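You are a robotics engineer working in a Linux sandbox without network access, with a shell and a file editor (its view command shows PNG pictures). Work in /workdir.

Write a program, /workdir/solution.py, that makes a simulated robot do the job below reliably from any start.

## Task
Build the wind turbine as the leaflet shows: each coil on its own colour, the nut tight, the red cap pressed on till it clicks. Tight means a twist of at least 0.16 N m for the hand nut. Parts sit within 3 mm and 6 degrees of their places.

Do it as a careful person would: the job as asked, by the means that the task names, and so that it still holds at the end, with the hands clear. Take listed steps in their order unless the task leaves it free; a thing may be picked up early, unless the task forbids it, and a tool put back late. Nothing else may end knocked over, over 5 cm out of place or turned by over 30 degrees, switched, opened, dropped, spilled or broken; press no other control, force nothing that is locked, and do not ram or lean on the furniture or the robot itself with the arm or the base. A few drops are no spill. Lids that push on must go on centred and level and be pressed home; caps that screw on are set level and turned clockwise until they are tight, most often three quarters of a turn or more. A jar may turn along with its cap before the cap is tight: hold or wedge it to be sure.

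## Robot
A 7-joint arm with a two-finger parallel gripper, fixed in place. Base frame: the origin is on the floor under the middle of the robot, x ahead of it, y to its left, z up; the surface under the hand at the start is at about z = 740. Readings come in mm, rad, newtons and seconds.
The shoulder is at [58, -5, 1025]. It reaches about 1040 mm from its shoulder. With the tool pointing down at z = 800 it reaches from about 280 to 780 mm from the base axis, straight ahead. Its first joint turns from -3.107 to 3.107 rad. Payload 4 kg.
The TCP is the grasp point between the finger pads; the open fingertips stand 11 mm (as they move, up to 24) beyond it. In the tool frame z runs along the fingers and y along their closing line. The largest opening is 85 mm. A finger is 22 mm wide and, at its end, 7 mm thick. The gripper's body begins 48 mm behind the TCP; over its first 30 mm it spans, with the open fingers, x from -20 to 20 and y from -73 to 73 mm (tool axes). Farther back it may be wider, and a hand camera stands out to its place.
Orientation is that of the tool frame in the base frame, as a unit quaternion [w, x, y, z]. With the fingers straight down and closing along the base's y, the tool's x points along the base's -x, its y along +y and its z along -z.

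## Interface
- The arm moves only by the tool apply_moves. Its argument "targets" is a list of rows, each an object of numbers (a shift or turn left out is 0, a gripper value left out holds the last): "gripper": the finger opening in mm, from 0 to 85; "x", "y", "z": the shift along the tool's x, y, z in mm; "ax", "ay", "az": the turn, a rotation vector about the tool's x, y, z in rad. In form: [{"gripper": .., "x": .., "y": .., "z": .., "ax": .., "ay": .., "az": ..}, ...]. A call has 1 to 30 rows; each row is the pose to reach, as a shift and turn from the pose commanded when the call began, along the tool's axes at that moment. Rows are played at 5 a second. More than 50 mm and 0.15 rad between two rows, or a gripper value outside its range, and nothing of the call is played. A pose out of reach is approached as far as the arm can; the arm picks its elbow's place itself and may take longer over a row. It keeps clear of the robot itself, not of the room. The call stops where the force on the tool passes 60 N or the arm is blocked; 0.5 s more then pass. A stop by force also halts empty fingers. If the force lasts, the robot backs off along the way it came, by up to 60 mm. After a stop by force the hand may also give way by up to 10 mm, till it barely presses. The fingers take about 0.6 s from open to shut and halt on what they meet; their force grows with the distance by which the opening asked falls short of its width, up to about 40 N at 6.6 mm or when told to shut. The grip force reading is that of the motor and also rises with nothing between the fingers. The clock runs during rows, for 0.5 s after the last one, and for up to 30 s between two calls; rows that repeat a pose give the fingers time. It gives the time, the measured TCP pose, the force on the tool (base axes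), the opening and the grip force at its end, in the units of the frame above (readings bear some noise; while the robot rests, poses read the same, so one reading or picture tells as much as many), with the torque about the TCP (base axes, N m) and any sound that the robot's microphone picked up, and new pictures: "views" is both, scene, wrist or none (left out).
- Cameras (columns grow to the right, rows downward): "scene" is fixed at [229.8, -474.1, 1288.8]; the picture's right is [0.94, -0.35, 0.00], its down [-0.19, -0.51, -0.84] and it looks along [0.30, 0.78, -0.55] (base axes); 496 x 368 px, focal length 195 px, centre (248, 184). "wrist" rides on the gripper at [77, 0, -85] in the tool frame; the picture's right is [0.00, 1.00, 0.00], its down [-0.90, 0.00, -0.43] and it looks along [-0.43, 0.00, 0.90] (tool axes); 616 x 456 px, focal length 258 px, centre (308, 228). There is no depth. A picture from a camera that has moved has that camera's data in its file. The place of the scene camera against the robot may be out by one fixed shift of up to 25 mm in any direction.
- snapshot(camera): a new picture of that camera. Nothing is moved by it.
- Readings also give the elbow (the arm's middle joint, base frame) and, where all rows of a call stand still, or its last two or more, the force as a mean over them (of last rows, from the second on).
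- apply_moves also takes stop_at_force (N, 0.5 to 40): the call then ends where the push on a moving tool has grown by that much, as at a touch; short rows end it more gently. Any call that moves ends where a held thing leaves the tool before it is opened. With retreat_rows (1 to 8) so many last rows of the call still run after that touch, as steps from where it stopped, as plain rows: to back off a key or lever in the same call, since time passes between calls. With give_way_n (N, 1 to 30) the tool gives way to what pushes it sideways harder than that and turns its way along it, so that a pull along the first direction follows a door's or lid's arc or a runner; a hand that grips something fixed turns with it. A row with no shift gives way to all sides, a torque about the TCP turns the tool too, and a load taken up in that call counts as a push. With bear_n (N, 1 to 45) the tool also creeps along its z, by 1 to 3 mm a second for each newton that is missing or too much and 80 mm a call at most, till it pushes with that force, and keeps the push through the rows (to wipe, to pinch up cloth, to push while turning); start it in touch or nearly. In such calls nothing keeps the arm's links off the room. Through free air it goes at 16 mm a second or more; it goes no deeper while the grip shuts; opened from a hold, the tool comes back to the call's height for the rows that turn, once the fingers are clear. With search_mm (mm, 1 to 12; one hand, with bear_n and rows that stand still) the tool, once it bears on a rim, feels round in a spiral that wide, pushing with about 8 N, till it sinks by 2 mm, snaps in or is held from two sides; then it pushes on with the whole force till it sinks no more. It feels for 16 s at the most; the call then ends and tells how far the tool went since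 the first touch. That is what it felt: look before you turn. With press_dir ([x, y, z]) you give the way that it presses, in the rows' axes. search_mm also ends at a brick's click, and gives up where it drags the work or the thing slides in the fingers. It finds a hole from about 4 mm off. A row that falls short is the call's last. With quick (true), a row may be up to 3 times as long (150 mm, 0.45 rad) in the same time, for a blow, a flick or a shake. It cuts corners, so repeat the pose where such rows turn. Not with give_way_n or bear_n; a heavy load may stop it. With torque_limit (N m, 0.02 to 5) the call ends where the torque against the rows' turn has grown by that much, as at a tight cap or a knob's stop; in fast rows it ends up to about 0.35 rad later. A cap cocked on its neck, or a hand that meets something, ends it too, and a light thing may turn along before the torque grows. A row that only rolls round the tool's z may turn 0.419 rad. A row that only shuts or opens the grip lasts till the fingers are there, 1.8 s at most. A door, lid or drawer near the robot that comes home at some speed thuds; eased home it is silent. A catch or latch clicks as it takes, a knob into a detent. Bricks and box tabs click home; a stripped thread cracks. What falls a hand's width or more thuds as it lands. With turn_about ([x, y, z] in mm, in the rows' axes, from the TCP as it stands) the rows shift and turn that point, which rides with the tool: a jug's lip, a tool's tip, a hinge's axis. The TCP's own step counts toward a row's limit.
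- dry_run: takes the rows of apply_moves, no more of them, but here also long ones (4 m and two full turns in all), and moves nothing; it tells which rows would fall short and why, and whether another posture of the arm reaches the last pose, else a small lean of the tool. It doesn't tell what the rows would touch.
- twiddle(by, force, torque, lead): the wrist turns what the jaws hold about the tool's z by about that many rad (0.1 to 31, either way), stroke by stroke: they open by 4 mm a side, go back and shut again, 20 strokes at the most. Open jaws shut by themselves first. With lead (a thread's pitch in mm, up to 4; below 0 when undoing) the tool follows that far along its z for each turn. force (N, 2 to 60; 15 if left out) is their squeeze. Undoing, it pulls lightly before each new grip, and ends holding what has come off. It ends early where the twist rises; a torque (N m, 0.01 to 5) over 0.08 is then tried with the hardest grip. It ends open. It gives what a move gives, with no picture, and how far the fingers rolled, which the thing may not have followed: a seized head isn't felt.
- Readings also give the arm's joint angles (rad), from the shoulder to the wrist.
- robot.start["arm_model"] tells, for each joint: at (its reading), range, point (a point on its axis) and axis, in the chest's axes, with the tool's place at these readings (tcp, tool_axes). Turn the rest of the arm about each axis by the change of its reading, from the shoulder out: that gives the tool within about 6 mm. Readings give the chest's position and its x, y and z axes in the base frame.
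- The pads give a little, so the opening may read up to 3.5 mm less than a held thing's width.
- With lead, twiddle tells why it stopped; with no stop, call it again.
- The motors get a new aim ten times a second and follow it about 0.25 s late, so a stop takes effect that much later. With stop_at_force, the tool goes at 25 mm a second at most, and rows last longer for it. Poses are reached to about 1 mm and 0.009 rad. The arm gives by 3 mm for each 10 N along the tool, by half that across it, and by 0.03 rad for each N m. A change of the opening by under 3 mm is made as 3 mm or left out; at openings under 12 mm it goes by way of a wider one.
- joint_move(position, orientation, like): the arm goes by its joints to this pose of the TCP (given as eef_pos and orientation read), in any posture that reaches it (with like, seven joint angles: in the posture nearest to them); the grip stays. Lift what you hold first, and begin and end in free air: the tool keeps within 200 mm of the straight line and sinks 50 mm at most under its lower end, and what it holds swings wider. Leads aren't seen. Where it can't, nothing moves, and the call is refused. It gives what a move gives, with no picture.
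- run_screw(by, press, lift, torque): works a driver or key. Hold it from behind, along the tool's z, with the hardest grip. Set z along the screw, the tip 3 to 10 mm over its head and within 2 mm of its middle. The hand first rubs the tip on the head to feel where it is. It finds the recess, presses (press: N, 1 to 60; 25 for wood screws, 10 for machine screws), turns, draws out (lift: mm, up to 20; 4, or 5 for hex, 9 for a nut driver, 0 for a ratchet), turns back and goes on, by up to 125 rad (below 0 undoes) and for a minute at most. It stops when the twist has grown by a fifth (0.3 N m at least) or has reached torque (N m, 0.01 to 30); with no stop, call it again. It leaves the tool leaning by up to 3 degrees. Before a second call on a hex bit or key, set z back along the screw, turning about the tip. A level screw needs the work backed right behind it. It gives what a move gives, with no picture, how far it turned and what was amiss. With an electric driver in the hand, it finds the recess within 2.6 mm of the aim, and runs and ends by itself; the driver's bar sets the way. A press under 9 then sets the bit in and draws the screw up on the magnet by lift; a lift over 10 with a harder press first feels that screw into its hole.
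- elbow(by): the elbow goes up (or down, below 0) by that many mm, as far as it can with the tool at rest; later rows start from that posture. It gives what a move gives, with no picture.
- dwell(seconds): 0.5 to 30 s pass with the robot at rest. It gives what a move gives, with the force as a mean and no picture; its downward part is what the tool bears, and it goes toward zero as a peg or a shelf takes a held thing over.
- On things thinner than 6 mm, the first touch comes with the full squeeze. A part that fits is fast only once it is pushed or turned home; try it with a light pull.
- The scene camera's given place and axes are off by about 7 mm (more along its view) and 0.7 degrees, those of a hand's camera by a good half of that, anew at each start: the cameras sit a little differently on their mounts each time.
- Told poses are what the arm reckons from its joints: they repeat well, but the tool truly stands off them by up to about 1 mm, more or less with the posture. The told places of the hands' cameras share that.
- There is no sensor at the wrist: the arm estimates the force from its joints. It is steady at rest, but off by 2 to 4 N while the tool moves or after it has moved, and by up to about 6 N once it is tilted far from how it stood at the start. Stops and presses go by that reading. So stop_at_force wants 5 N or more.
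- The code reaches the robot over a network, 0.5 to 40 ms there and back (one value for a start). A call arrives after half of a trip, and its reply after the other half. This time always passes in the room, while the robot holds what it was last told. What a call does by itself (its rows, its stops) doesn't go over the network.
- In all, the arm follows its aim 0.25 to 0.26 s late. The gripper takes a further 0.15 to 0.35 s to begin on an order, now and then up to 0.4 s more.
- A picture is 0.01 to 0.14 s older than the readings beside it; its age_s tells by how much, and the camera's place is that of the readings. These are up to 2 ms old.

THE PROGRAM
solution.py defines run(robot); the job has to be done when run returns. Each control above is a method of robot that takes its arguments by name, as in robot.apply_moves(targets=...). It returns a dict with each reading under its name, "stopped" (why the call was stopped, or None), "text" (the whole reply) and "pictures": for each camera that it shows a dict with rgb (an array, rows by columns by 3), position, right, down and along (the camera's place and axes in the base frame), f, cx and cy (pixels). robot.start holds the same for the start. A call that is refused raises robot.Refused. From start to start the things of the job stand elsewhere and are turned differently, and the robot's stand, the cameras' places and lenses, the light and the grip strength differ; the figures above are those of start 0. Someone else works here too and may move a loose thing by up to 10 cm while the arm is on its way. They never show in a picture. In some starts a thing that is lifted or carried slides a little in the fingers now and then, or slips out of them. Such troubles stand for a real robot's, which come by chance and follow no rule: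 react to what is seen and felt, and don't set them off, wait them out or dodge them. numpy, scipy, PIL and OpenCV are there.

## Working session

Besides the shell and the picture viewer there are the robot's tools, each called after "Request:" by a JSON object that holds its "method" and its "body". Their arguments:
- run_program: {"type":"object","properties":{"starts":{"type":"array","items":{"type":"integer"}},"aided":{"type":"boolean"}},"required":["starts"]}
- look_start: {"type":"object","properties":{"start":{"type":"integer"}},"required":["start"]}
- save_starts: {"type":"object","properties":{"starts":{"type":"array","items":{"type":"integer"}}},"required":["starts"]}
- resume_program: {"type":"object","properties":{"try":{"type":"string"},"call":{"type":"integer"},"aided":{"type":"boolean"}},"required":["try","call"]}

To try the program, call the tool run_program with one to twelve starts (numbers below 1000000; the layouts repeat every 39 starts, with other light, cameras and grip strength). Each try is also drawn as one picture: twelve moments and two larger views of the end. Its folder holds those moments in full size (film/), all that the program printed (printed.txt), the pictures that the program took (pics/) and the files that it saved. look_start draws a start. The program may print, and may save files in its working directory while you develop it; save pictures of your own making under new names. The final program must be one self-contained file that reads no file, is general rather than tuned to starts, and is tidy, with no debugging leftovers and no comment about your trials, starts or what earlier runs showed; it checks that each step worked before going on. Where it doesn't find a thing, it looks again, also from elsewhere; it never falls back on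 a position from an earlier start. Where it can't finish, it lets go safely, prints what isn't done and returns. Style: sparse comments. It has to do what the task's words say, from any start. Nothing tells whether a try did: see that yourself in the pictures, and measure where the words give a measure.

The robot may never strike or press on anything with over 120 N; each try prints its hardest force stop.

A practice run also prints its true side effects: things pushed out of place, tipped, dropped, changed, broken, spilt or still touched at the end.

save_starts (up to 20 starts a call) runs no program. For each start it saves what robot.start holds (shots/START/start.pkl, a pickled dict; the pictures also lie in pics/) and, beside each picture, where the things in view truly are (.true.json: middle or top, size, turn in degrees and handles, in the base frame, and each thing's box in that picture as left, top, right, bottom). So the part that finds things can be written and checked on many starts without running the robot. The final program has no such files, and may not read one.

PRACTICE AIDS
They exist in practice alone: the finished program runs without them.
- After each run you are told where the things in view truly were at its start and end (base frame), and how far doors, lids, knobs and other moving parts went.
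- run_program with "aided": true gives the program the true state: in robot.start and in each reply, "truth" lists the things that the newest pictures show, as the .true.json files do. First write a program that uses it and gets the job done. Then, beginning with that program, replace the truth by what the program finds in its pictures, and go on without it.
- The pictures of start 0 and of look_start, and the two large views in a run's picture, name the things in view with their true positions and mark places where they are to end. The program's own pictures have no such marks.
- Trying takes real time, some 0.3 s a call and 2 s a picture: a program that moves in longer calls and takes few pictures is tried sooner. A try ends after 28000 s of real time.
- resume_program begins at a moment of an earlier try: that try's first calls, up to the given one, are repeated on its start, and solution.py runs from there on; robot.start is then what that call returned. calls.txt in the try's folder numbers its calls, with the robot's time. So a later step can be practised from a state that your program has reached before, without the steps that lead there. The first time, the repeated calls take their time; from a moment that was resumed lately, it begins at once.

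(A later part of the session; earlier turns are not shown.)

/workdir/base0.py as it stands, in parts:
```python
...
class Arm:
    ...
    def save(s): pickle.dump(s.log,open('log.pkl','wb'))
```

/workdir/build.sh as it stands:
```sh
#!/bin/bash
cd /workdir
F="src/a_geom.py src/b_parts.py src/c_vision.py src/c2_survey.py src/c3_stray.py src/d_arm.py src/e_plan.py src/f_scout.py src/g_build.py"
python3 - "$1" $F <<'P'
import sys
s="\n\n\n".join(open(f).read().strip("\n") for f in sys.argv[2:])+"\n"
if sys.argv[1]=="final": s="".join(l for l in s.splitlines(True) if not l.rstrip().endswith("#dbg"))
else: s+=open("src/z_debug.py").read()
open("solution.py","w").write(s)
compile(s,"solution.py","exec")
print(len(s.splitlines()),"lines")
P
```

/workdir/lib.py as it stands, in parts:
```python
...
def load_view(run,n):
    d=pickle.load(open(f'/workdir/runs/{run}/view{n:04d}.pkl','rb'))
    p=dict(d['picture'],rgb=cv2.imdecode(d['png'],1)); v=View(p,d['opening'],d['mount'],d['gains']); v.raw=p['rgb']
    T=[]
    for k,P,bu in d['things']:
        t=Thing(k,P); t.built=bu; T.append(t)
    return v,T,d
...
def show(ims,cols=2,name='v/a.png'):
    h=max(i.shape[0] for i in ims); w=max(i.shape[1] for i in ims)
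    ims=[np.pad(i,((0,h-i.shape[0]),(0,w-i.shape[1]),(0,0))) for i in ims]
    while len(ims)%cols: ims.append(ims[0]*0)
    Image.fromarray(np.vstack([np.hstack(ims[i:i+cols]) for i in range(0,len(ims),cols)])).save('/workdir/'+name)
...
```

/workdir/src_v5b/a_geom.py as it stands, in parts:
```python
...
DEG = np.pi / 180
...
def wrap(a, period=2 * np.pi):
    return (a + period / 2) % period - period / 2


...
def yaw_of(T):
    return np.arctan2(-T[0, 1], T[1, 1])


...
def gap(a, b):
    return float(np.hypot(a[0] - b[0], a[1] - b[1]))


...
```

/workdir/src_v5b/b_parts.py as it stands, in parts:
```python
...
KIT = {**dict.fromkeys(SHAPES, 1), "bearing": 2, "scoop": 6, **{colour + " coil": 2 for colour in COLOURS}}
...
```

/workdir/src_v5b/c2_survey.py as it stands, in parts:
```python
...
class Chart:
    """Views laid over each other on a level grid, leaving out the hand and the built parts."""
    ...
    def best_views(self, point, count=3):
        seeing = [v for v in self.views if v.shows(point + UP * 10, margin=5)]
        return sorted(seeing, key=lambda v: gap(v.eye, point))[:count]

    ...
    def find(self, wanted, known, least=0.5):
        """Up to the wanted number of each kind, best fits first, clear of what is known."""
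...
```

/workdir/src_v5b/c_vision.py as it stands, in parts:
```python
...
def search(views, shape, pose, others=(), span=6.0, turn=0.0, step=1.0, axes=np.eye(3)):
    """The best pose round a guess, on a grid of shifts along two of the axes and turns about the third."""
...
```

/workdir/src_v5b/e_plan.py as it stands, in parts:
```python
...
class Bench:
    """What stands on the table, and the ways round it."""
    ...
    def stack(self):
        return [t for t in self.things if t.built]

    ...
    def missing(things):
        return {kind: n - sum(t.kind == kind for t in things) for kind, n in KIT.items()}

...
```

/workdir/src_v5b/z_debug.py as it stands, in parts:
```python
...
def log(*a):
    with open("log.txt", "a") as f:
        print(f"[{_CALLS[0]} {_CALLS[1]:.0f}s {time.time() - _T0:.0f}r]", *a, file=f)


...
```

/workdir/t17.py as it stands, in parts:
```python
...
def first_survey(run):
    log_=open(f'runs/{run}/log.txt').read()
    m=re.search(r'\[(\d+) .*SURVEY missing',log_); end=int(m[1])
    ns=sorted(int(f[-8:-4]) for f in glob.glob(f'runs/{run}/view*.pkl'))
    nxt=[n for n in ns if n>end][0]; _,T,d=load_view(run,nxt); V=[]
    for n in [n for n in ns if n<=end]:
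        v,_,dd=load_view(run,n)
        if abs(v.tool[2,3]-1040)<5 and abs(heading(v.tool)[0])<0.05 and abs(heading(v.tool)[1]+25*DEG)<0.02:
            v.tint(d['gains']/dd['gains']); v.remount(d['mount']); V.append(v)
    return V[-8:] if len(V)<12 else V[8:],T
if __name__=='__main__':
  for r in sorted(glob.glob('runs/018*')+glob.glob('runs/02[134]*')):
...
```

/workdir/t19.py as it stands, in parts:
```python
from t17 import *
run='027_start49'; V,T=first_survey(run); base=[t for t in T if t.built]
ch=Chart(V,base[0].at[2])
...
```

Request:
{"method": "run_program", "body": {"starts": [91,124,129,136,140,157,163,172], "aided": true}}

```text
start 91: the program ran to its end; ended at 292 s after 135 calls; force stops 0; side effects: none; picture: runs/032_start91/film.png
truly, at the start (base frame, mm): turbine base middle [647.0, 150.0, 864.0], turned -90.0 degrees; red coil middle [509.0, 356.0, 748.0], turned 176.0 degrees; yellow coil middle [470.0, 446.0, 748.0], turned -3.0 degrees; blue coil middle [432.0, 221.0, 748.0], turned 1.0 degrees; red coil middle [446.0, 332.0, 748.0], turned 78.0 degrees; yellow coil middle [429.0, 116.0, 748.0], turned -90.0 degrees; blue coil middle [409.0, 405.0, 748.0], turned -77.0 degrees; ball bearing middle [774.0, 533.0, 746.0], turned 140.0 degrees; magnet disc middle [657.0, 362.0, 753.0], turned -69.0 degrees; wind scoop middle [439.0, 16.0, 775.0], turned -91.0 degrees; wind scoop middle [678.0, -284.0, 775.0], turned 16.0 degrees; wind scoop middle [443.0, -199.0, 775.0], turned -131.0 degrees; wind scoop middle [499.0, 18.0, 775.0], turned -80.0 degrees; wind scoop middle [498.0, -93.0, 775.0], turned -109.0 degrees; wind scoop middle [521.0, -198.0, 775.0], turned -84.0 degrees; pegged disc middle [660.0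, -60.0, 751.0], turned -50.0 degrees
truly, at the end (base frame, mm): turbine base middle [647.0, 150.0, 864.0], turned -90.0 degrees; red coil middle [509.0, 356.0, 748.0], turned 176.0 degrees; blue coil middle [432.0, 221.0, 748.0], turned 1.0 degrees; red coil middle [446.0, 332.0, 748.0], turned 78.0 degrees; yellow coil middle [429.0, 116.0, 748.0], turned -90.0 degrees; magnet disc middle [657.0, 362.0, 753.0], turned -69.0 degrees; wind scoop middle [439.0, 16.0, 775.0], turned -91.0 degrees; wind scoop middle [678.0, -284.0, 775.0], turned 16.0 degrees; wind scoop middle [443.0, -199.0, 775.0], turned -131.0 degrees; wind scoop middle [499.0, 18.0, 775.0], turned -80.0 degrees; wind scoop middle [498.0, -93.0, 775.0], turned -109.0 degrees; wind scoop middle [521.0, -198.0, 775.0], turned -84.0 degrees; pegged disc middle [660.0, -60.0, 751.0], turned -50.0 degrees; cover disc middle [522.0, 616.0, 751.0], turned 4.0 degrees; hand nut middle [593.0, -261.0, 747.0], turned -95.0 degrees; rain cap middle [639.0, -213.0, 750.0], turned -28.0 degrees
pictures taken

start 124: the program ran to its end; ended at 215 s after 99 calls; force stops 0; side effects: none; picture: runs/032_start124/film.png
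truly, at the start (base frame, mm): turbine base middle [597.0, 100.0, 864.0], turned -90.0 degrees; red coil middle [420.0, 88.0, 748.0], turned 49.0 degrees; yellow coil middle [422.0, -126.0, 748.0], turned 9.0 degrees; blue coil middle [419.0, 410.0, 748.0], turned -140.0 degrees; red coil middle [402.0, 208.0, 748.0], turned -27.0 degrees; yellow coil middle [352.0, 79.0, 748.0], turned 10.0 degrees; blue coil middle [389.0, 273.0, 748.0], turned 170.0 degrees; ball bearing middle [365.0, 337.0, 746.0], turned -2.0 degrees; magnet disc middle [619.0, 318.0, 753.0], turned -68.0 degrees; wind scoop middle [380.0, -62.0, 775.0], turned 5.0 degrees; wind scoop middle [387.0, -218.0, 775.0], turned 30.0 degrees; wind scoop middle [762.0, -329.0, 775.0], turned -74.0 degrees; wind scoop middle [461.0, -49.0, 775.0], turned -86.0 degrees; wind scoop middle [408.0, -337.0, 775.0], turned 146.0 degrees; wind scoop middle [584.0, -369.0, 775.0], turned 71.0 degrees; pegged disc middle [610.0, -110.0, 751.0], turned -50.0 degrees
truly, at the end (base frame, mm): turbine base middle [597.0, 100.0, 864.0], turned -90.0 degrees; red coil middle [420.0, 88.0, 748.0], turned 49.0 degrees; yellow coil middle [422.0, -126.0, 748.0], turned 9.0 degrees; blue coil middle [419.0, 410.0, 748.0], turned -140.0 degrees; red coil middle [402.0, 208.0, 748.0], turned -27.0 degrees; yellow coil middle [352.0, 79.0, 748.0], turned 10.0 degrees; blue coil middle [389.0, 273.0, 748.0], turned 170.0 degrees; ball bearing middle [365.0, 337.0, 746.0], turned -2.0 degrees; magnet disc middle [619.0, 318.0, 753.0], turned -68.0 degrees; wind scoop middle [380.0, -62.0, 775.0], turned 5.0 degrees; wind scoop middle [387.0, -218.0, 775.0], turned 30.0 degrees; wind scoop middle [762.0, -329.0, 775.0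], turned -74.0 degrees; wind scoop middle [461.0, -49.0, 775.0], turned -86.0 degrees; wind scoop middle [408.0, -337.0, 775.0], turned 146.0 degrees; wind scoop middle [584.0, -369.0, 775.0], turned 71.0 degrees; pegged disc middle [610.0, -110.0, 751.0], turned -50.0 degrees
pictures taken

start 129: the program ran to its end; ended at 213 s after 101 calls; force stops 0; side effects: none; picture: runs/032_start129/film.png
truly, at the start (base frame, mm): turbine base middle [597.0, 100.0, 864.0], turned -90.0 degrees; red coil middle [449.0, 251.0, 748.0], turned -42.0 degrees; yellow coil middle [437.0, 176.0, 748.0], turned -57.0 degrees; blue coil middle [402.0, -30.0, 748.0], turned -177.0 degrees; red coil middle [384.0, 310.0, 748.0], turned 110.0 degrees; yellow coil middle [386.0, 102.0, 748.0], turned -153.0 degrees; blue coil middle [362.0, 444.0, 748.0], turned -1.0 degrees; ball bearing middle [442.0, 379.0, 746.0], turned 120.0 degrees; magnet disc middle [633.0, 310.0, 753.0], turned -75.0 degrees; wind scoop middle [409.0, -367.0, 775.0], turned 146.0 degrees; wind scoop middle [367.0, -134.0, 775.0], turned -3.0 degrees; wind scoop middle [578.0, -284.0, 775.0], turned -139.0 degrees; wind scoop middle [464.0, -48.0, 775.0], turned -81.0 degrees; wind scoop middle [459.0, -200.0, 775.0], turned -89.0 degrees; wind scoop middle [378.0, -214.0, 775.0], turned 5.0 degrees; pegged disc middle [641.0, -114.0, 751.0], turned -45.0 degrees
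truly, at the end (base frame, mm): turbine base middle [597.0, 100.0, 864.0], turned -90.0 degrees; red coil middle [449.0, 251.0, 748.0], turned -42.0 degrees; yellow coil middle [437.0, 176.0, 748.0], turned -57.0 degrees; blue coil middle [402.0, -30.0, 748.0], turned -177.0 degrees; red coil middle [384.0, 310.0, 748.0], turned 110.0 degrees; yellow coil middle [386.0, 102.0, 748.0], turned -153.0 degrees; blue coil middle [362.0, 444.0, 748.0], turned -1.0 degrees; ball bearing middle [442.0, 379.0, 746.0], turned 120.0 degrees; magnet disc middle [633.0, 310.0, 753.0], turned -75.0 degrees; wind scoop middle [409.0, -367.0, 775.0], turned 146.0 degrees; wind scoop middle [367.0, -134.0, 775.0], turned -3.0 degrees; wind scoop middle [578.0, -284.0, 775.0], turned -139.0 degrees; wind scoop middle [464.0, -48.0, 775.0], turned -81.0 degrees; wind scoop middle [459.0, -200.0, 775.0], turned -89.0 degrees; wind scoop middle [378.0, -214.0, 775.0], turned 5.0 degrees; pegged disc middle [641.0, -114.0, 751.0], turned -45.0 degrees
pictures taken

start 136: the program ran to its end; ended at 251 s after 117 calls; force stops 0; side effects: none; picture: runs/032_start136/film.png
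truly, at the start (base frame, mm): turbine base middle [647.0, 100.0, 864.0], turned -90.0 degrees; red coil middle [422.0, 344.0, 748.0], turned -159.0 degrees; yellow coil middle [509.0, 239.0, 748.0], turned 11.0 degrees; blue coil middle [431.0, 172.0, 748.0], turned -11.0 degrees; red coil middle [506.0, 182.0, 748.0], turned -179.0 degrees; yellow coil middle [420.0, 115.0, 748.0], turned -81.0 degrees; blue coil middle [409.0, 560.0, 748.0], turned 91.0 degrees; ball bearing middle [474.0, 438.0, 746.0], turned 78.0 degrees; magnet disc middle [654.0, 313.0, 753.0], turned -76.0 degrees; wind scoop middle [394.0, -17.0, 775.0], turned 92.0 degrees; wind scoop middle [443.0, -129.0, 775.0], turned 26.0 degrees; wind scoop middle [482.0, -213.0, 775.0], turned -106.0 degrees; wind scoop middle [461.0, -28.0, 775.0], turned 63.0 degrees; wind scoop middle [624.0, -375.0, 775.0], turned -35.0 degrees; wind scoop middle [548.0, -361.0, 775.0], turned -95.0 degrees; pegged disc middle [656.0, -130.0, 751.0], turned -61.0 degrees
truly, at the end (base frame, mm): turbine base middle [647.0, 100.0, 864.0], turned -90.0 degrees; red coil middle [422.0, 344.0, 748.0], turned -159.0 degrees; yellow coil middle [509.0, 239.0, 748.0], turned 11.0 degrees; blue coil middle [431.0, 172.0, 748.0], turned -11.0 degrees; red coil middle [506.0, 182.0, 748.0], turned -179.0 degrees; yellow coil middle [420.0, 115.0, 748.0], turned -81.0 degrees; blue coil middle [409.0, 560.0, 748.0], turned 91.0 degrees; ball bearing middle [474.0, 438.0, 746.0], turned 78.0 degrees; magnet disc middle [654.0, 313.0, 753.0], turned -76.0 degrees; wind scoop middle [394.0, -17.0, 775.0], turned 92.0 degrees; wind scoop middle [443.0, -129.0, 775.0], turned 26.0 degrees; wind scoop middle [482.0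, -213.0, 775.0], turned -106.0 degrees; wind scoop middle [461.0, -28.0, 775.0], turned 63.0 degrees; wind scoop middle [624.0, -375.0, 775.0], turned -35.0 degrees; wind scoop middle [548.0, -361.0, 775.0], turned -95.0 degrees; pegged disc middle [656.0, -130.0, 751.0], turned -61.0 degrees
pictures taken

start 140: the program ran to its end; ended at 191 s after 85 calls; force stops 0; side effects: none; picture: runs/032_start140/film.png
truly, at the start (base frame, mm): turbine base middle [587.0, 26.0, 864.0], turned -88.0 degrees; red coil middle [411.0, 122.0, 748.0], turned -136.0 degrees; yellow coil middle [453.0, -4.0, 748.0], turned -180.0 degrees; blue coil middle [408.0, 53.0, 748.0], turned 16.0 degrees; red coil middle [379.0, 337.0, 748.0], turned -21.0 degrees; yellow coil middle [389.0, 198.0, 748.0], turned -65.0 degrees; blue coil middle [459.0, 291.0, 748.0], turned 109.0 degrees; ball bearing middle [375.0, 412.0, 746.0], turned 165.0 degrees; magnet disc middle [642.0, 247.0, 753.0], turned -77.0 degrees; wind scoop middle [375.0, -44.0, 775.0], turned -84.0 degrees; wind scoop middle [394.0, -235.0, 775.0], turned -111.0 degrees; wind scoop middle [480.0, -394.0, 775.0], turned 12.0 degrees; wind scoop middle [624.0, -384.0, 775.0], turned -32.0 degrees; wind scoop middle [459.0, -197.0, 775.0], turned -93.0 degrees; wind scoop middle [390.0, -375.0, 775.0], turned 6.0 degrees; pegged disc middle [602.0, -210.0, 751.0], turned 13.0 degrees
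truly, at the end (base frame, mm): turbine base middle [587.0, 26.0, 864.0], turned -88.0 degrees; red coil middle [411.0, 122.0, 748.0], turned -136.0 degrees; yellow coil middle [453.0, -4.0, 748.0], turned -180.0 degrees; blue coil middle [408.0, 53.0, 748.0], turned 16.0 degrees; red coil middle [379.0, 337.0, 748.0], turned -21.0 degrees; yellow coil middle [389.0, 198.0, 748.0], turned -65.0 degrees; blue coil middle [459.0, 291.0, 748.0], turned 109.0 degrees; ball bearing middle [375.0, 412.0, 746.0], turned 165.0 degrees; magnet disc middle [642.0, 247.0, 753.0], turned -77.0 degrees; wind scoop middle [375.0, -44.0, 775.0], turned -84.0 degrees; wind scoop middle [394.0, -235.0, 775.0], turned -111.0 degrees; wind scoop middle [480.0, -394.0, 775.0], turned 12.0 degrees; wind scoop middle [624.0, -384.0, 775.0], turned -32.0 degrees; wind scoop middle [459.0, -197.0, 775.0], turned -93.0 degrees; wind scoop middle [390.0, -375.0, 775.0], turned 6.0 degrees; pegged disc middle [602.0, -210.0, 751.0], turned 13.0 degrees
pictures taken

start 157: the program ran to its end; ended at 259 s after 120 calls; force stops 0; side effects: none; picture: runs/032_start157/film.png
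truly, at the start (base frame, mm): turbine base middle [597.0, 200.0, 864.0], turned -90.0 degrees; red coil middle [415.0, 298.0, 748.0], turned -70.0 degrees; yellow coil middle [357.0, 360.0, 748.0], turned 93.0 degrees; blue coil middle [375.0, 133.0, 748.0], turned -74.0 degrees; red coil middle [475.0, 424.0, 748.0], turned 99.0 degrees; yellow coil middle [344.0, -93.0, 748.0], turned -83.0 degrees; blue coil middle [725.0, 186.0, 748.0], turned -5.0 degrees; ball bearing middle [422.0, 356.0, 746.0], turned -174.0 degrees; magnet disc middle [622.0, 417.0, 753.0], turned -79.0 degrees; wind scoop middle [375.0, 12.0, 775.0], turned 106.0 degrees; wind scoop middle [598.0, -280.0, 775.0], turned -121.0 degrees; wind scoop middle [431.0, -145.0, 775.0], turned -29.0 degrees; wind scoop middle [461.0, 51.0, 775.0], turned -86.0 degrees; wind scoop middle [449.0, 204.0, 775.0], turned 163.0 degrees; wind scoop middle [453.0, -292.0, 775.0], turned -69.0 degrees; pegged disc middle [626.0, -33.0, 751.0], turned 47.0 degrees
truly, at the end (base frame, mm): turbine base middle [597.0, 200.0, 864.0], turned -90.0 degrees; red coil middle [415.0, 298.0, 748.0], turned -70.0 degrees; yellow coil middle [357.0, 360.0, 748.0], turned 93.0 degrees; blue coil middle [375.0, 133.0, 748.0], turned -74.0 degrees; red coil middle [475.0, 424.0, 748.0], turned 99.0 degrees; yellow coil middle [344.0, -93.0, 748.0], turned -83.0 degrees; blue coil middle [725.0, 186.0, 748.0], turned -5.0 degrees; ball bearing middle [422.0, 356.0, 746.0], turned -174.0 degrees; magnet disc middle [622.0, 417.0, 753.0], turned -79.0 degrees; wind scoop middle [375.0, 12.0, 775.0], turned 106.0 degrees; wind scoop middle [598.0, -280.0, 775.0], turned -121.0 degrees; wind scoop middle [431.0,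 -145.0, 775.0], turned -29.0 degrees; wind scoop middle [461.0, 51.0, 775.0], turned -86.0 degrees; wind scoop middle [449.0, 204.0, 775.0], turned 163.0 degrees; wind scoop middle [453.0, -292.0, 775.0], turned -69.0 degrees; pegged disc middle [626.0, -33.0, 751.0], turned 47.0 degrees
pictures taken

start 163: the program ran to its end; ended at 220 s after 99 calls; force stops 0; side effects: none; picture: runs/032_start163/film.png
truly, at the start (base frame, mm): turbine base middle [597.0, 100.0, 864.0], turned -90.0 degrees; red coil middle [420.0, 88.0, 748.0], turned 49.0 degrees; yellow coil middle [422.0, -126.0, 748.0], turned 9.0 degrees; blue coil middle [419.0, 410.0, 748.0], turned -140.0 degrees; red coil middle [402.0, 208.0, 748.0], turned -27.0 degrees; yellow coil middle [352.0, 79.0, 748.0], turned 10.0 degrees; blue coil middle [389.0, 273.0, 748.0], turned 170.0 degrees; ball bearing middle [365.0, 337.0, 746.0], turned -2.0 degrees; magnet disc middle [619.0, 318.0, 753.0], turned -68.0 degrees; wind scoop middle [380.0, -62.0, 775.0], turned 5.0 degrees; wind scoop middle [387.0, -218.0, 775.0], turned 30.0 degrees; wind scoop middle [762.0, -329.0, 775.0], turned -74.0 degrees; wind scoop middle [461.0, -49.0, 775.0], turned -86.0 degrees; wind scoop middle [408.0, -337.0, 775.0], turned 146.0 degrees; wind scoop middle [584.0, -369.0, 775.0], turned 71.0 degrees; pegged disc middle [610.0, -110.0, 751.0], turned -50.0 degrees
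truly, at the end (base frame, mm): turbine base middle [597.0, 100.0, 864.0], turned -90.0 degrees; red coil middle [420.0, 88.0, 748.0], turned 49.0 degrees; yellow coil middle [422.0, -126.0, 748.0], turned 9.0 degrees; blue coil middle [419.0, 410.0, 748.0], turned -140.0 degrees; red coil middle [402.0, 208.0, 748.0], turned -27.0 degrees; yellow coil middle [352.0, 79.0, 748.0], turned 10.0 degrees; blue coil middle [389.0, 273.0, 748.0], turned 170.0 degrees; ball bearing middle [365.0, 337.0, 746.0], turned -2.0 degrees; magnet disc middle [619.0, 318.0, 753.0], turned -68.0 degrees; wind scoop middle [380.0, -62.0, 775.0], turned 5.0 degrees; wind scoop middle [387.0, -218.0, 775.0], turned 30.0 degrees; wind scoop middle [762.0, -329.0, 775.0], turned -74.0 degrees; wind scoop middle [461.0, -49.0, 775.0], turned -86.0 degrees; wind scoop middle [408.0, -337.0, 775.0], turned 146.0 degrees; wind scoop middle [584.0, -369.0, 775.0], turned 71.0 degrees; pegged disc middle [610.0, -110.0, 751.0], turned -50.0 degrees
pictures taken

start 172: the program crashed; ended at 192 s after 84 calls; force stops 0; side effects: none; picture: runs/032_start172/film.png
truly, at the start (base frame, mm): turbine base middle [547.0, 150.0, 864.0], turned -90.0 degrees; red coil middle [428.0, 505.0, 748.0], turned -149.0 degrees; yellow coil middle [370.0, 293.0, 748.0], turned 94.0 degrees; blue coil middle [349.0, 89.0, 748.0], turned -133.0 degrees; red coil middle [415.0, 137.0, 748.0], turned 107.0 degrees; yellow coil middle [288.0, 82.0, 748.0], turned 176.0 degrees; blue coil middle [384.0, 352.0, 748.0], turned -104.0 degrees; ball bearing middle [306.0, 275.0, 746.0], turned -102.0 degrees; magnet disc middle [581.0, 396.0, 753.0], turned -75.0 degrees; wind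 scoop middle [339.0, 8.0, 775.0], turned 158.0 degrees; wind scoop middle [315.0, -77.0, 775.0], turned -89.0 degrees; wind scoop middle [351.0, -160.0, 775.0], turned -89.0 degrees; wind scoop middle [420.0, 10.0, 775.0], turned -96.0 degrees; wind scoop middle [432.0, -133.0, 775.0], turned -81.0 degrees; wind scoop middle [366.0, -301.0, 775.0], turned 178.0 degrees; pegged disc middle [600.0, -102.0, 751.0], turned -48.0 degrees
truly, at the end (base frame, mm): turbine base middle [547.0, 150.0, 864.0], turned -90.0 degrees; red coil middle [428.0, 505.0, 748.0], turned -149.0 degrees; yellow coil middle [370.0, 293.0, 748.0], turned 94.0 degrees; blue coil middle [349.0, 89.0, 748.0], turned -133.0 degrees; red coil middle [415.0, 137.0, 748.0], turned 107.0 degrees; yellow coil middle [288.0, 82.0, 748.0], turned 176.0 degrees; blue coil middle [384.0, 352.0, 748.0], turned -104.0 degrees; ball bearing middle [306.0, 275.0, 746.0], turned -102.0 degrees; magnet disc middle [581.0, 396.0, 753.0], turned -75.0 degrees; wind scoop middle [339.0, 8.0, 775.0], turned 158.0 degrees; wind scoop middle [315.0, -77.0, 775.0], turned -89.0 degrees; wind scoop middle [351.0, -160.0, 775.0], turned -89.0 degrees; wind scoop middle [420.0, 10.0, 775.0], turned -96.0 degrees; wind scoop middle [432.0, -133.0, 775.0], turned -81.0 degrees; wind scoop middle [366.0, -301.0, 775.0], turned 178.0 degrees; pegged disc middle [600.0, -102.0, 751.0], turned -48.0 degrees
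Traceback (most recent call last):
  File "solution.py", line 2074, in run
    log("overview 2"); b.overview()
                       ~~~~~~~~~~^^
  File "solution.py", line 1482, in overview
    self.travel(tool, 85)
    ~~~~~~~~~~~^^^^^^^^^^
  File "solution.py", line 1441, in travel
    raise Trouble(self.arm.reply["stopped"] or "the arm fell short on its way")
<run_path>.Trouble: the arm fell short on its way
```

```bash
cd /workdir && ./build.sh && for r in runs/032*; do echo == $r; grep -E "TROUBLE|SURVEY|MISSED|NO PICK|SHORT|calibrated" $r/log.txt | cut -c1-220; grep found $r/log.txt | awk '{print $5,$6,$NF}' | grep -vE "scoop" | sed 's/\[.* / /' | tr '\n' ';'; echo; done; tail -5 runs/032_start172/log.txt | cut -c1-300; tail -1 runs/032_start172/replies.txt | cut -c1-900
```

```text
2024 lines
== runs/032_start124
[22 41s 29r] calibrated [ 1.59  1.16 -0.61 -0.25 -1.25  0.28] [586.9 105.  740. ] -0.04128071309767371 0.9757576 6
[37 83s 80r] calibrated [ 5.84 -1.04 -0.77 -0.03 -1.13  0.28] [589.96 100.27 740.59] -0.03702841967428698 0.9875776 12
[37 83s 121r] SURVEY missing {}
cover disc 0.84;pegged disc 1.0;magnet disc 0.98;yellow coil 1.0;blue coil 1.0;blue coil 1.0;bearing  1.0;bearing  1.0;cap  1.0;red coil 0.99;red coil 0.98;yellow coil 0.98;bush  0.93;nut  1.0;
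== runs/032_start129
[22 40s 28r] calibrated [ 0.41  0.36 -1.6   0.32 -0.52 -0.38] [589.01  97.01 740.  ] 0.07458850421988603 0.9882406 6
[37 82s 76r] calibrated [-2.93 -0.96 -1.77  0.16 -0.65 -0.4 ] [589.7  101.01 739.96] 0.0660515270049902 0.97961324 12
[37 82s 108r] SURVEY missing {}
cover disc 0.67;pegged disc 1.0;magnet disc 0.96;yellow coil 1.0;blue coil 1.0;bearing  1.0;bearing  1.0;cap  1.0;yellow coil 0.99;blue coil 0.98;red coil 0.98;bush  0.93;red coil 0.83;nut  0.97;
== runs/032_start136
[22 46s 35r] calibrated [ 0.34  0.81  2.15 -0.02  0.21  0.09] [638.3   96.91 740.  ] -0.02431885308844826 1.0 6
[38 91s 84r] calibrated [-2.78  0.71  2.55  0.19  0.27  0.07] [639.22  99.86 740.03] -0.025021133655433164 0.9883041 12
[38 91s 122r] SURVEY missing {}
cover disc 0.88;magnet disc 0.99;pegged disc 0.99;yellow coil 1.0;blue coil 1.0;bearing  1.0;bearing  1.0;cap  1.0;blue coil 0.99;yellow coil 0.99;red coil 0.98;red coil 0.93;bush  0.89;nut  0.96;
== runs/032_start140
[22 42s 30r] calibrated [-2.87  3.08  3.26 -0.2   0.82 -0.16] [573.97  28.1  740.  ] 1.9647755594056635 0.97692305 6
[37 88s 81r] calibrated [-0.59 -1.92  2.97 -0.06  0.83 -0.17] [579.58  25.75 740.2 ] 1.9741774258943667 0.97902095 12
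[37 88s 125r] SURVEY missing {'cover disc': 1}
pegged disc 0.99;magnet disc 0.99;blue coil 1.0;blue coil 1.0;red coil 1.0;bearing  1.0;bearing  1.0;cap  1.0;yellow coil 0.99;yellow coil 0.99;red coil 0.95;bush  0.92;nut  0.94;
== runs/032_start157
[22 44s 32r] calibrated [-0.47  0.18  3.22  0.07  0.3  -0.18] [591.55 202.71 740.  ] -0.04455790098542563 1.0 6
[36 86s 77r] calibrated [ 2.09  1.75  3.64  0.05  0.39 -0.14] [589.87 199.61 739.61] -0.03262838448946688 0.9796627 12
[36 86s 116r] SURVEY missing {}
cover disc 0.56;pegged disc 1.0;magnet disc 1.0;yellow coil 1.0;yellow coil 1.0;blue coil 1.0;red coil 1.0;bearing  1.0;cap  0.99;blue coil 0.99;bearing  0.98;red coil 0.98;bush  0.93;nut  0.98;
== runs/032_start163
[22 48s 33r] calibrated [-0.16  0.1   1.35 -0.06 -0.13  0.44] [586.21 101.89 740.  ] -0.05698099050039288 0.9878788 6
[37 91s 82r] calibrated [ 1.58 -2.84  1.64 -0.04 -0.03  0.45] [589.2   99.64 739.71] -0.05384362007949805 0.9879518 12
[37 91s 121r] SURVEY missing {}
cover disc 0.87;pegged disc 1.0;magnet disc 0.99;yellow coil 1.0;yellow coil 1.0;blue coil 1.0;red coil 1.0;bearing  1.0;bearing  1.0;blue coil 0.99;cap  0.99;red coil 0.99;bush  0.89;nut  0.99;
== runs/032_start172
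[22 42s 29r] calibrated [ 0.98  2.43 -2.12  0.41  0.32  0.16] [531.92 150.8  740.  ] -0.07121389248179305 0.98657715 6
[36 88s 82r] calibrated [ 2.23 -5.98 -1.51  0.32  0.43  0.19] [539.84 149.06 739.54] -0.04560628949763315 0.9885714 12
[36 88s 126r] SURVEY missing {}
[84 192s 186r] SHORT robot's body; short by 27.0 mm and 0.0 rad) | joints allow a turn about the tool's z of: [0.349, 0.0] | chest position: [-0.1, -0.0, 1024.9] | chest axes: [[1.0, 0.0, 0.0], [0.0, 1.0, 0.0], [0.0, 0.0
cover disc 0.69;pegged disc 1.0;magnet disc 0.99;blue coil 1.0;bearing  1.0;bearing  1.0;blue coil 0.99;cap  0.99;yellow coil 0.99;red coil 0.97;yellow coil 0.96;red coil 0.96;bush  0.88;nut  0.73;
== runs/032_start91
[22 44s 33r] calibrated [-0.9   2.46 -3.45 -0.05  0.95 -0.33] [636.99 153.12 740.  ] 0.017222837871113363 1.0 6
[38 89s 78r] calibrated [ 2.11 -0.61 -3.49 -0.    0.96 -0.32] [640.23 150.1  740.2 ] 0.0004507112590970641 0.99415207 12
[38 89s 120r] SURVEY missing {'cover disc': 1, 'yellow coil': 1}
[38 89s 120r] MISSED cover disc [522.0, 616.0, 751.0]
[38 89s 120r] MISSED yellow coil [470.0, 446.0, 748.0]
pegged disc 1.0;magnet disc 0.99;blue coil 1.0;blue coil 1.0;bearing  1.0;bearing  1.0;cap  1.0;red coil 0.96;yellow coil 0.95;red coil 0.93;bush  0.73;nut  0.91;
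[81 189s 184r]    pic [0.11, 0.25, 0.06, -0.06, -0.07, -0.03] q [-1.1  0.3  0.1  1.6 -0.5  1.1  1.4] F [ 1.9  0.6 -0.5]
[81 189s 184r] travel 8 rows to [ 333.62  -26.72 1039.54   26.72  -25.  ]
[83 192s 185r]    pic [-0.08, 0.02, 0.18, -0.04, -0.08, -0.01] q [-0.8 -0.2 -0.1  2.1 -0.4  0.9  1. ] F [ 4.5 -0.8 -0.2]
[83 192s 185r] travel 7 rows to [ 308.55   15.03 1039.54  -15.03  -25.  ]
[84 192s 186r] SHORT robot's body; short by 27.0 mm and 0.0 rad) | joints allow a turn about the tool's z of: [0.349, 0.0] | chest position: [-0.1, -0.0, 1024.9] | chest axes: [[1.0, 0.0, 0.0], [0.0, 1.0, 0.0], [0.0, 0.0, 1.0]]
84 apply_moves {'targets': 7} clock: 192.4 | eef_pos: [360.9, -142.1, 1039.4] | orientation: [0.001, 0.976, 0.001, 0.217] | ft_force: [2.1, -0.5, -0.8] | wrist_torque: [0.07, 0.23, -0.21] | grip_width: 85.1 | grip_force: 0.1 | joint angles: [-0.817, -0.164, -0.096, 2.128, -0.391, 0.876, 0.927] | elbow: [8.9, 47.1, 1439.9] | out of reach, approached as far as the arm can: row 1 (row 1: the arm would meet the robot's body; short by 27.0 mm and 0.0 rad) | joints allow a turn about the tool's z of: [0.349, 0.0] | chest position: [-0.1, -0.0, 1024.9] | chest axes: [[1.0, 0.0, 0.0], [0.0, 1.0, 0.0], [0.0, 0.0, 1.0]]
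```

```bash
cd /workdir && cat > t22.py <<'E'
from t17 import *
ims=[]
for run,at in (('032_start91',[500,520,740]),('032_start140',[500,500,740]),('032_start157',[520,600,740]),('032_start129',[480,500,740])):
    V,T=first_survey(run); ch=Chart(V,740)
    for v in ch.best_views(np.array(at,float),2): ims.append(v.raw)
show(ims,2)
im=Image.open('v/a.png'); im.resize((im.width*5//6,im.height*5//6)).save('v/a.png')
E
OMP_NUM_THREADS=1 python3 t22.py
```

```text
(no output)
```

View /workdir/v/a.png

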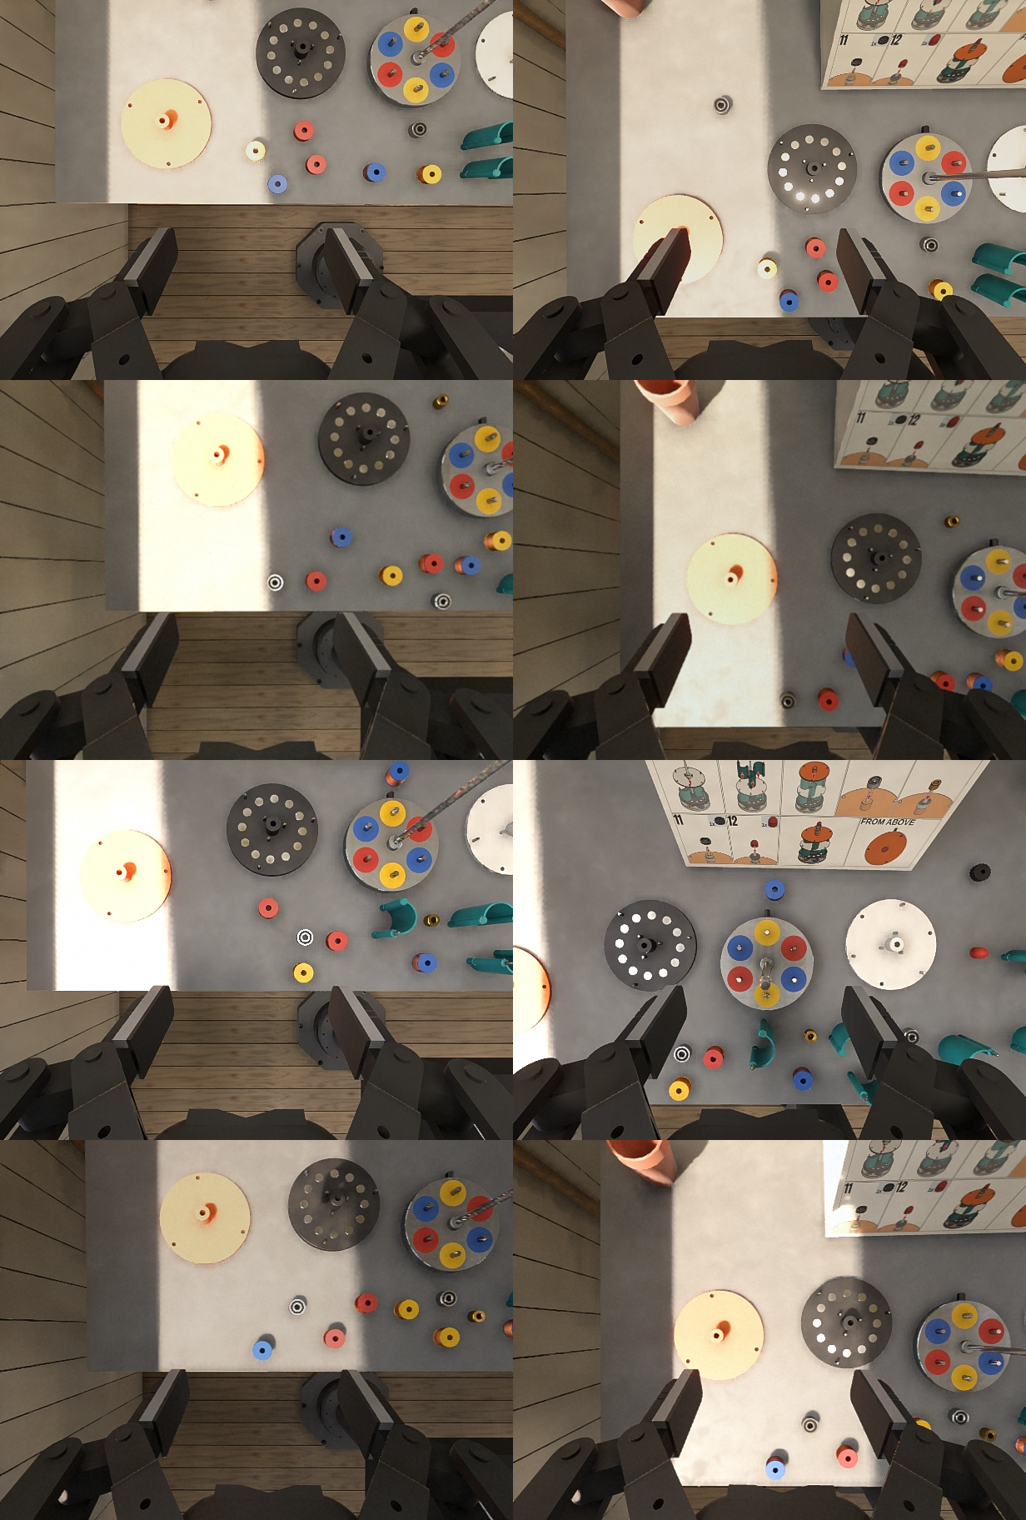

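```bash
cd /workdir && for r in 91 140 157; do grep -E "PICKVIEW|CLOSEVIEW|NO PICK" runs/032_start$r/log.txt | sed 's/ [0-9]*s [0-9]*r//' | cut -c1-60 | tr '\n' ';'; echo; done
```

```text
[40] PICKVIEW magnet disc [657.05 361.94 740.2 ];[42] PICKVIEW magnet disc [657.05 361.94 740.2 ];[45] PICKVIEW blue coil [408.96 404.66 740.2 ];[47] PICKVIEW blue coil [408.96 404.66 740.2 ];[50] CLOSEVIEW blue coil [408.96 404.66 740.2 ];[53] CLOSEVIEW blue coil [408.96 404.66 740.2 ];[55] CLOSEVIEW blue coil [408.96 404.66 740.2 ];[57] CLOSEVIEW blue coil [408.96 404.66 740.2 ];[59] CLOSEVIEW blue coil [408.96 404.66 740.2 ];[62] PICKVIEW bearing [774.21 533.35 740.2 ];[64] PICKVIEW bearing [774.21 533.35 740.2 ];[68] CLOSEVIEW bearing [774.21 533.35 740.2 ];[70] CLOSEVIEW bearing [774.21 533.35 740.2 ];[72] CLOSEVIEW bearing [774.21 533.35 740.2 ];[75] PICKVIEW red coil [445.84 332.19 740.2 ];[77] PICKVIEW red coil [445.84 332.19 740.2 ];[81] PICKVIEW red coil [508.91 355.99 740.2 ];[83] PICKVIEW red coil [508.91 355.99 740.2 ];[86] PICKVIEW cover disc [522.  616.  740.2];[88] PICKVIEW cover disc [522.  616.  740.2];[91] CLOSEVIEW cover disc [522.  616.  740.2];[93] CLOSEVIEW cover disc [522.  616.  740.2];[95] CLOSEVIEW cover disc [522.  616.  740.2];[97] CLOSEVIEW cover disc [522.  616.  740.2];[99] CLOSEVIEW cover disc [522.  616.  740.2];[101] PICKVIEW yellow coil [470.  446.  740.2];[103] PICKVIEW yellow coil [470.  446.  740.2];[106] CLOSEVIEW yellow coil [470.  446.  740.2];[108] CLOSEVIEW yellow coil [470.  446.  740.2];[110] CLOSEVIEW yellow coil [470.  446.  740.2];[112] CLOSEVIEW yellow coil [470.  446.  740.2];[115] CLOSEVIEW yellow coil [470.  446.  740.2];
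[39] PICKVIEW magnet disc [641.01 246.05 740.2 ];[41] PICKVIEW magnet disc [641.01 246.05 740.2 ];[45] PICKVIEW bearing [375.27 411.79 740.2 ];[47] PICKVIEW bearing [375.27 411.79 740.2 ];[50] CLOSEVIEW bearing [375.27 411.79 740.2 ];[53] CLOSEVIEW bearing [375.27 411.79 740.2 ];[55] CLOSEVIEW bearing [375.27 411.79 740.2 ];[57] CLOSEVIEW bearing [375.27 411.79 740.2 ];[60] CLOSEVIEW bearing [375.27 411.79 740.2 ];[63] PICKVIEW red coil [378.23 336.41 740.2 ];[65] PICKVIEW red coil [378.23 336.41 740.2 ];
[39] PICKVIEW cover disc [535.85 689.45 739.61];[41] PICKVIEW cover disc [535.85 689.45 739.61];[44] CLOSEVIEW cover disc [535.85 689.45 739.61];[46] CLOSEVIEW cover disc [535.85 689.45 739.61];[48] CLOSEVIEW cover disc [535.85 689.45 739.61];[50] CLOSEVIEW cover disc [535.85 689.45 739.61];[52] CLOSEVIEW cover disc [535.85 689.45 739.61];[55] PICKVIEW magnet disc [622.05 416.67 739.61];[57] PICKVIEW magnet disc [622.05 416.67 739.61];[60] CLOSEVIEW magnet disc [622.05 416.67 739.61];[63] CLOSEVIEW magnet disc [622.05 416.67 739.61];[65] CLOSEVIEW magnet disc [622.05 416.67 739.61];[67] CLOSEVIEW magnet disc [622.05 416.67 739.61];[69] CLOSEVIEW magnet disc [622.05 416.67 739.61];[73] PICKVIEW yellow coil [357.21 359.5  739.61];[75] PICKVIEW yellow coil [357.21 359.5  739.61];[79] PICKVIEW bearing [422.16 356.07 739.61];[81] PICKVIEW bearing [422.16 356.07 739.61];[84] PICKVIEW red coil [475.25 424.02 739.61];[86] PICKVIEW red coil [475.25 424.02 739.61];[90] CLOSEVIEW red coil [475.25 424.02 739.61];[93] CLOSEVIEW red coil [475.25 424.02 739.61];[95] CLOSEVIEW red coil [475.25 424.02 739.61];[97] CLOSEVIEW red coil [475.25 424.02 739.61];[100] CLOSEVIEW red coil [475.25 424.02 739.61];
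```

```bash
cd /workdir && cat > t23.py <<'E'
from lib import *
L=[('032_start91',86),('032_start91',88),('032_start91',101),('032_start91',103),('032_start157',39),('032_start157',41),('032_start91',95),('032_start91',110),('032_start157',48)]
show([load_view(r,n)[0].raw for r,n in L],3)
im=Image.open('v/a.png'); im.resize((im.width*5//6,im.height*5//6)).save('v/a.png')
E
OMP_NUM_THREADS=1 python3 t23.py
```

```text
(no output)
```

View /workdir/v/a.png

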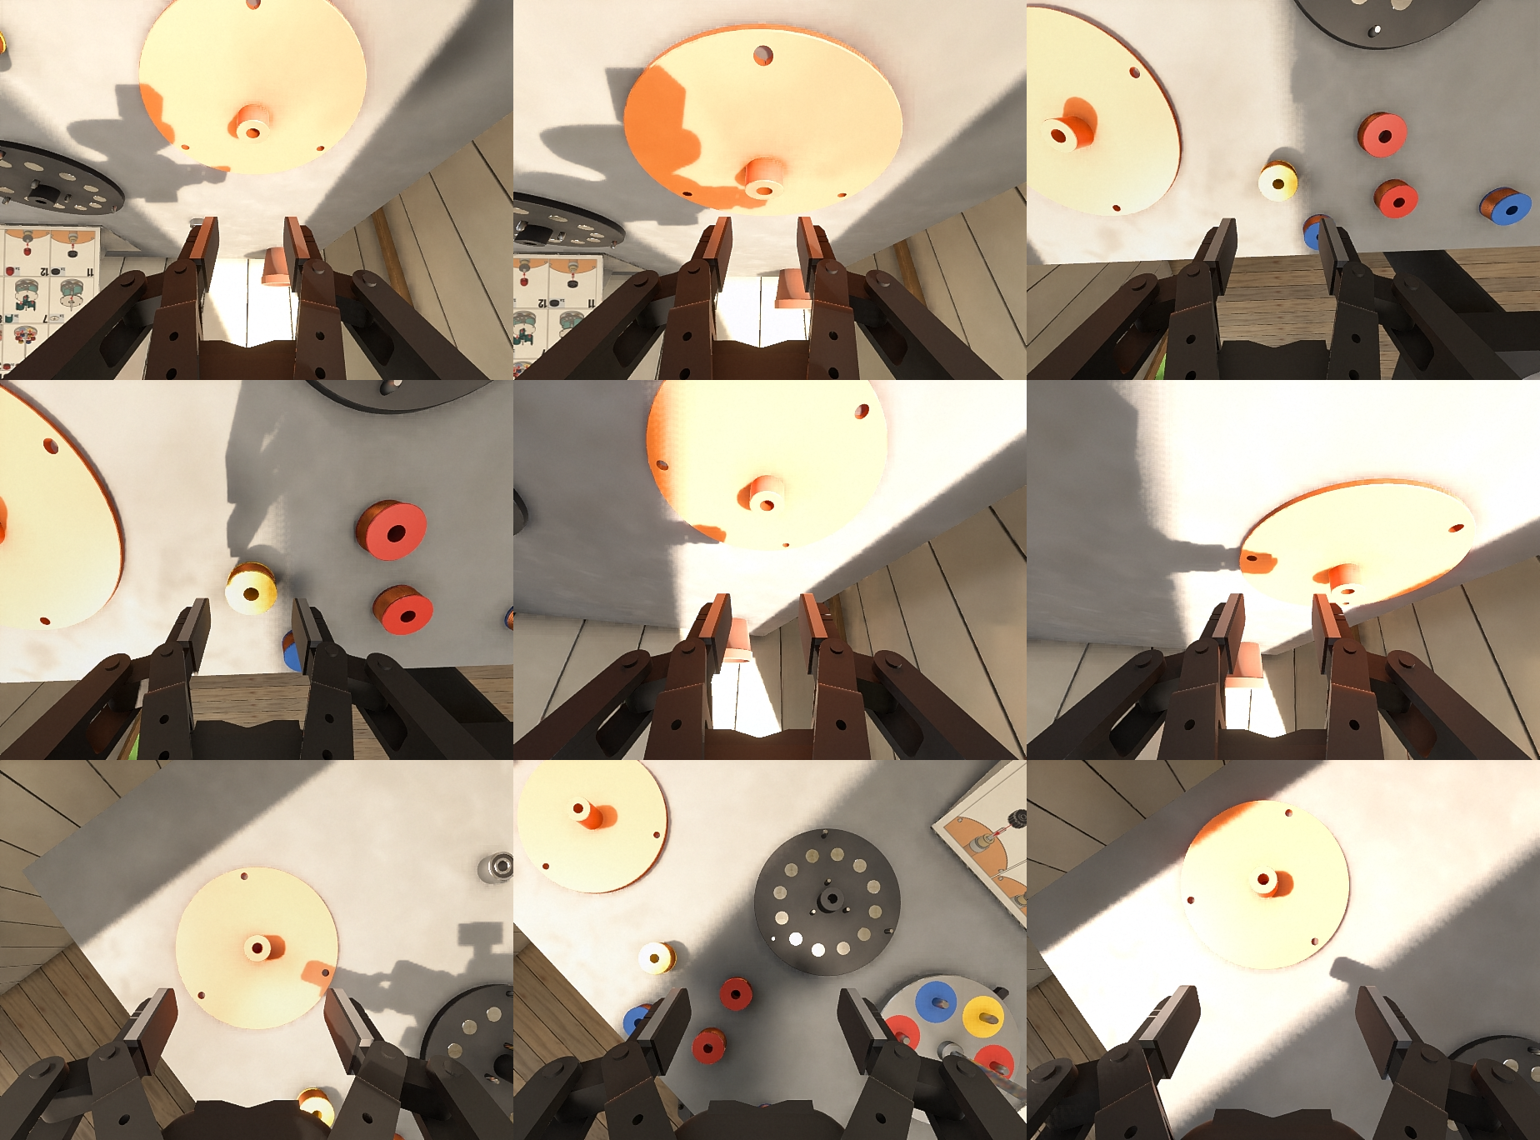

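```bash
cd /workdir && cat > t24.py <<'E'
# sunlit test set
from t17 import *
import json
RUNS=['027_start49']+['032_start%d'%s for s in (91,124,129,136,140,157,163,172)]
NAMES={'ball bearing':'bearing','wind scoop':'scoop','hand nut':'nut','rain cap':'cap','turbine base':'base'}
def truth_of(run):
    out={}
    for f in sorted(glob.glob(f'runs/{run}/view*.pkl'))[:16]:
        tr=pickle.load(open(f,'rb'))['truth']
        for t in (tr if isinstance(tr,list) else sum(tr.values(),[])):
            kind=NAMES.get(t['name']) or next((k for k in KIT if k in t['name']),None)
            if kind: out[(kind,*t['centre'][:2])]=t['yaw']
    return out
def sets(run):
    V,T=first_survey(run); out=[V]
    L=open(f'runs/{run}/log.txt').read(); m=re.search(r'\[(\d+) .*overview 2',L)
    if m:
        W=[load_view(run,n)[0] for n in sorted(int(f[-8:-4]) for f in glob.glob(f'runs/{run}/view*.pkl')) if n>int(m[1])]
        if len(W)>6: out.append(W)
    return out,T
def work(run):
    S,T=sets(run); stack=[t for t in T if t.built]; tr=truth_of(run); lines=[]
    for V in S:
        ch=Chart(V,stack[0].at[2]); F=ch.find(Bench.missing(stack),stack)
        s=f"{run} missing { {k:n for k,n in Bench.missing(stack+F).items() if n} } "
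        for t in F:
            near=[k for k in tr if k[0]==t.kind and gap(k[1:],t.at)<(22 if t.kind=='scoop' else 5)]
            if t.merit<0.85 or (not near and t.at[1]<450) or t.kind=='cover disc':
                s+=f"| {t.kind} {t.merit:.2f} {t.at[:2].round(1)} {(t.at[:2]-near[0][1:]).round(1) if near else '??'} "
                if t.kind=='cover disc': s+=f"yaw {wrap(yaw_of(t.pose)/DEG,120):.1f} {wrap(tr[near[0]],120) if near else ''}"
        lines.append(s)
    return '\n'.join(lines)
if __name__=='__main__':
    from multiprocessing import Pool
    with Pool(min(9,os.cpu_count())) as p:
        for s in p.imap(work,RUNS): print(s,flush=True)
E
nproc; time OMP_NUM_THREADS=1 python3 t24.py
```

```text
2
027_start49 missing {'cover disc': 1, 'red coil': 1} | scoop 0.66 [ 317.3 -158.7] [-0.7 11.3] | cap 1.00 [ 487.2 -278.1] ?? | bearing 0.99 [381.5 217.7] ?? | bush 0.98 [400.9  60.9] ?? | nut 0.94 [ 592.6 -327.3] ?? 
032_start91 missing {'cover disc': 1, 'yellow coil': 1} | cap 1.00 [ 639.1 -212.7] ?? | bush 0.73 [430.4 -72.1] ?? 
032_start91 missing {'cover disc': 1, 'yellow coil': 1} | cap 1.00 [ 639.2 -212.9] ?? | bush 0.75 [430.5 -72.3] ?? 
032_start124 missing {} | cover disc 0.84 [515.3 563.4] ?? yaw -11.4 | bearing 1.00 [443.7 276.3] ?? | cap 1.00 [ 691.3 -300.1] ?? | bush 0.93 [449.9  23.3] ?? | nut 1.00 [ 491.4 -276.6] ?? 
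032_start124 missing {} | cover disc 0.89 [514.8 563.3] ?? yaw -11.4 | bearing 1.00 [443.6 276.2] ?? | cap 1.00 [ 691.2 -299.9] ?? | bush 0.90 [449.9  23. ] ?? | nut 0.98 [ 491.5 -276.4] ?? 
032_start129 missing {} | cover disc 0.67 [608.6 551.1] ?? yaw 10.0 | bearing 1.00 [457.3 101.2] ?? | cap 1.00 [ 800.5 -301.5] ?? | bush 0.93 [424.3  45.7] ?? | red coil 0.83 [383.2 310.3] [-0.8  0.3] | nut 0.97 [ 606.2 -360.9] ?? 
032_start129 missing {} | cover disc 0.72 [608.8 551.3] ?? yaw 10.0 | bearing 1.00 [457.3 101.2] ?? | cap 1.00 [ 800.6 -301.3] ?? | bush 0.89 [424.4  45.7] ?? | nut 0.98 [ 606.1 -360.4] ?? 
032_start136 missing {} | cover disc 0.88 [644.5 552.4] ?? yaw 53.3 | bearing 1.00 [489.5 131.6] ?? | cap 1.00 [779.  159.7] ?? | bush 0.89 [459.8  47.5] ?? | nut 0.96 [ 767.5 -324. ] ?? 
032_start136 missing {} | cover disc 0.80 [644.5 552.6] ?? yaw 53.3 | bearing 1.00 [489.6 131.5] ?? | cap 1.00 [778.8 159.7] ?? | bush 0.81 [460.   47.7] ?? | nut 0.98 [ 767.5 -324.1] ?? 
032_start140 missing {'cover disc': 1} | bearing 1.00 [339.9  99.9] ?? | cap 1.00 [ 734. -133.] ?? | bush 0.92 [710.7 103.7] ?? | nut 0.94 [ 436.  -116.6] ?? 
032_start140 missing {'cover disc': 1} | bearing 1.00 [339.7  99.7] ?? | cap 1.00 [ 733.7 -133. ] ?? | bush 0.90 [710.8 104.1] ?? | nut 0.87 [ 435.9 -116.5] ?? 
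032_start157 missing {} | cover disc 0.56 [535.8 689.5] ?? yaw 37.0 | cap 0.99 [ 610.6 -196.3] ?? | bearing 0.98 [453.4 -69.6] ?? | bush 0.93 [454.5 118.5] ?? | nut 0.98 [ 760.  -196.7] ?? 
032_start157 missing {'cover disc': 1} | bearing 1.00 [453.3 -69.8] ?? | cap 1.00 [ 610.3 -196.4] ?? | bush 0.89 [454.5 118.2] ?? | nut 1.00 [ 759.9 -196.4] ?? 
032_start163 missing {} | cover disc 0.87 [514.8 563.1] ?? yaw -11.4 | bearing 1.00 [443.2 275.8] ?? | cap 0.99 [ 690.3 -300.3] ?? | bush 0.89 [449.1  23. ] ?? | nut 0.99 [ 490.8 -276.5] ?? 
032_start163 missing {} | cover disc 0.86 [514.4 562.6] ?? yaw -11.4 | bearing 1.00 [443.3 275.5] ?? | cap 1.00 [ 690.7 -300.4] ?? | bush 0.91 [449.3  22.5] ?? | nut 1.00 [ 490.9 -276.6] ?? 
032_start172 missing {} | cover disc 0.69 [539.2 642.3] ?? yaw -4.1 | bearing 1.00 [371.1 242.1] ?? | cap 0.99 [ 657.3 -326.1] ?? | bush 0.88 [344.9 177.7] ?? | nut 0.73 [ 418.6 -232.3] ?? 
real	1m23.035s
user	2m41.127s
sys	0m1.369s
```

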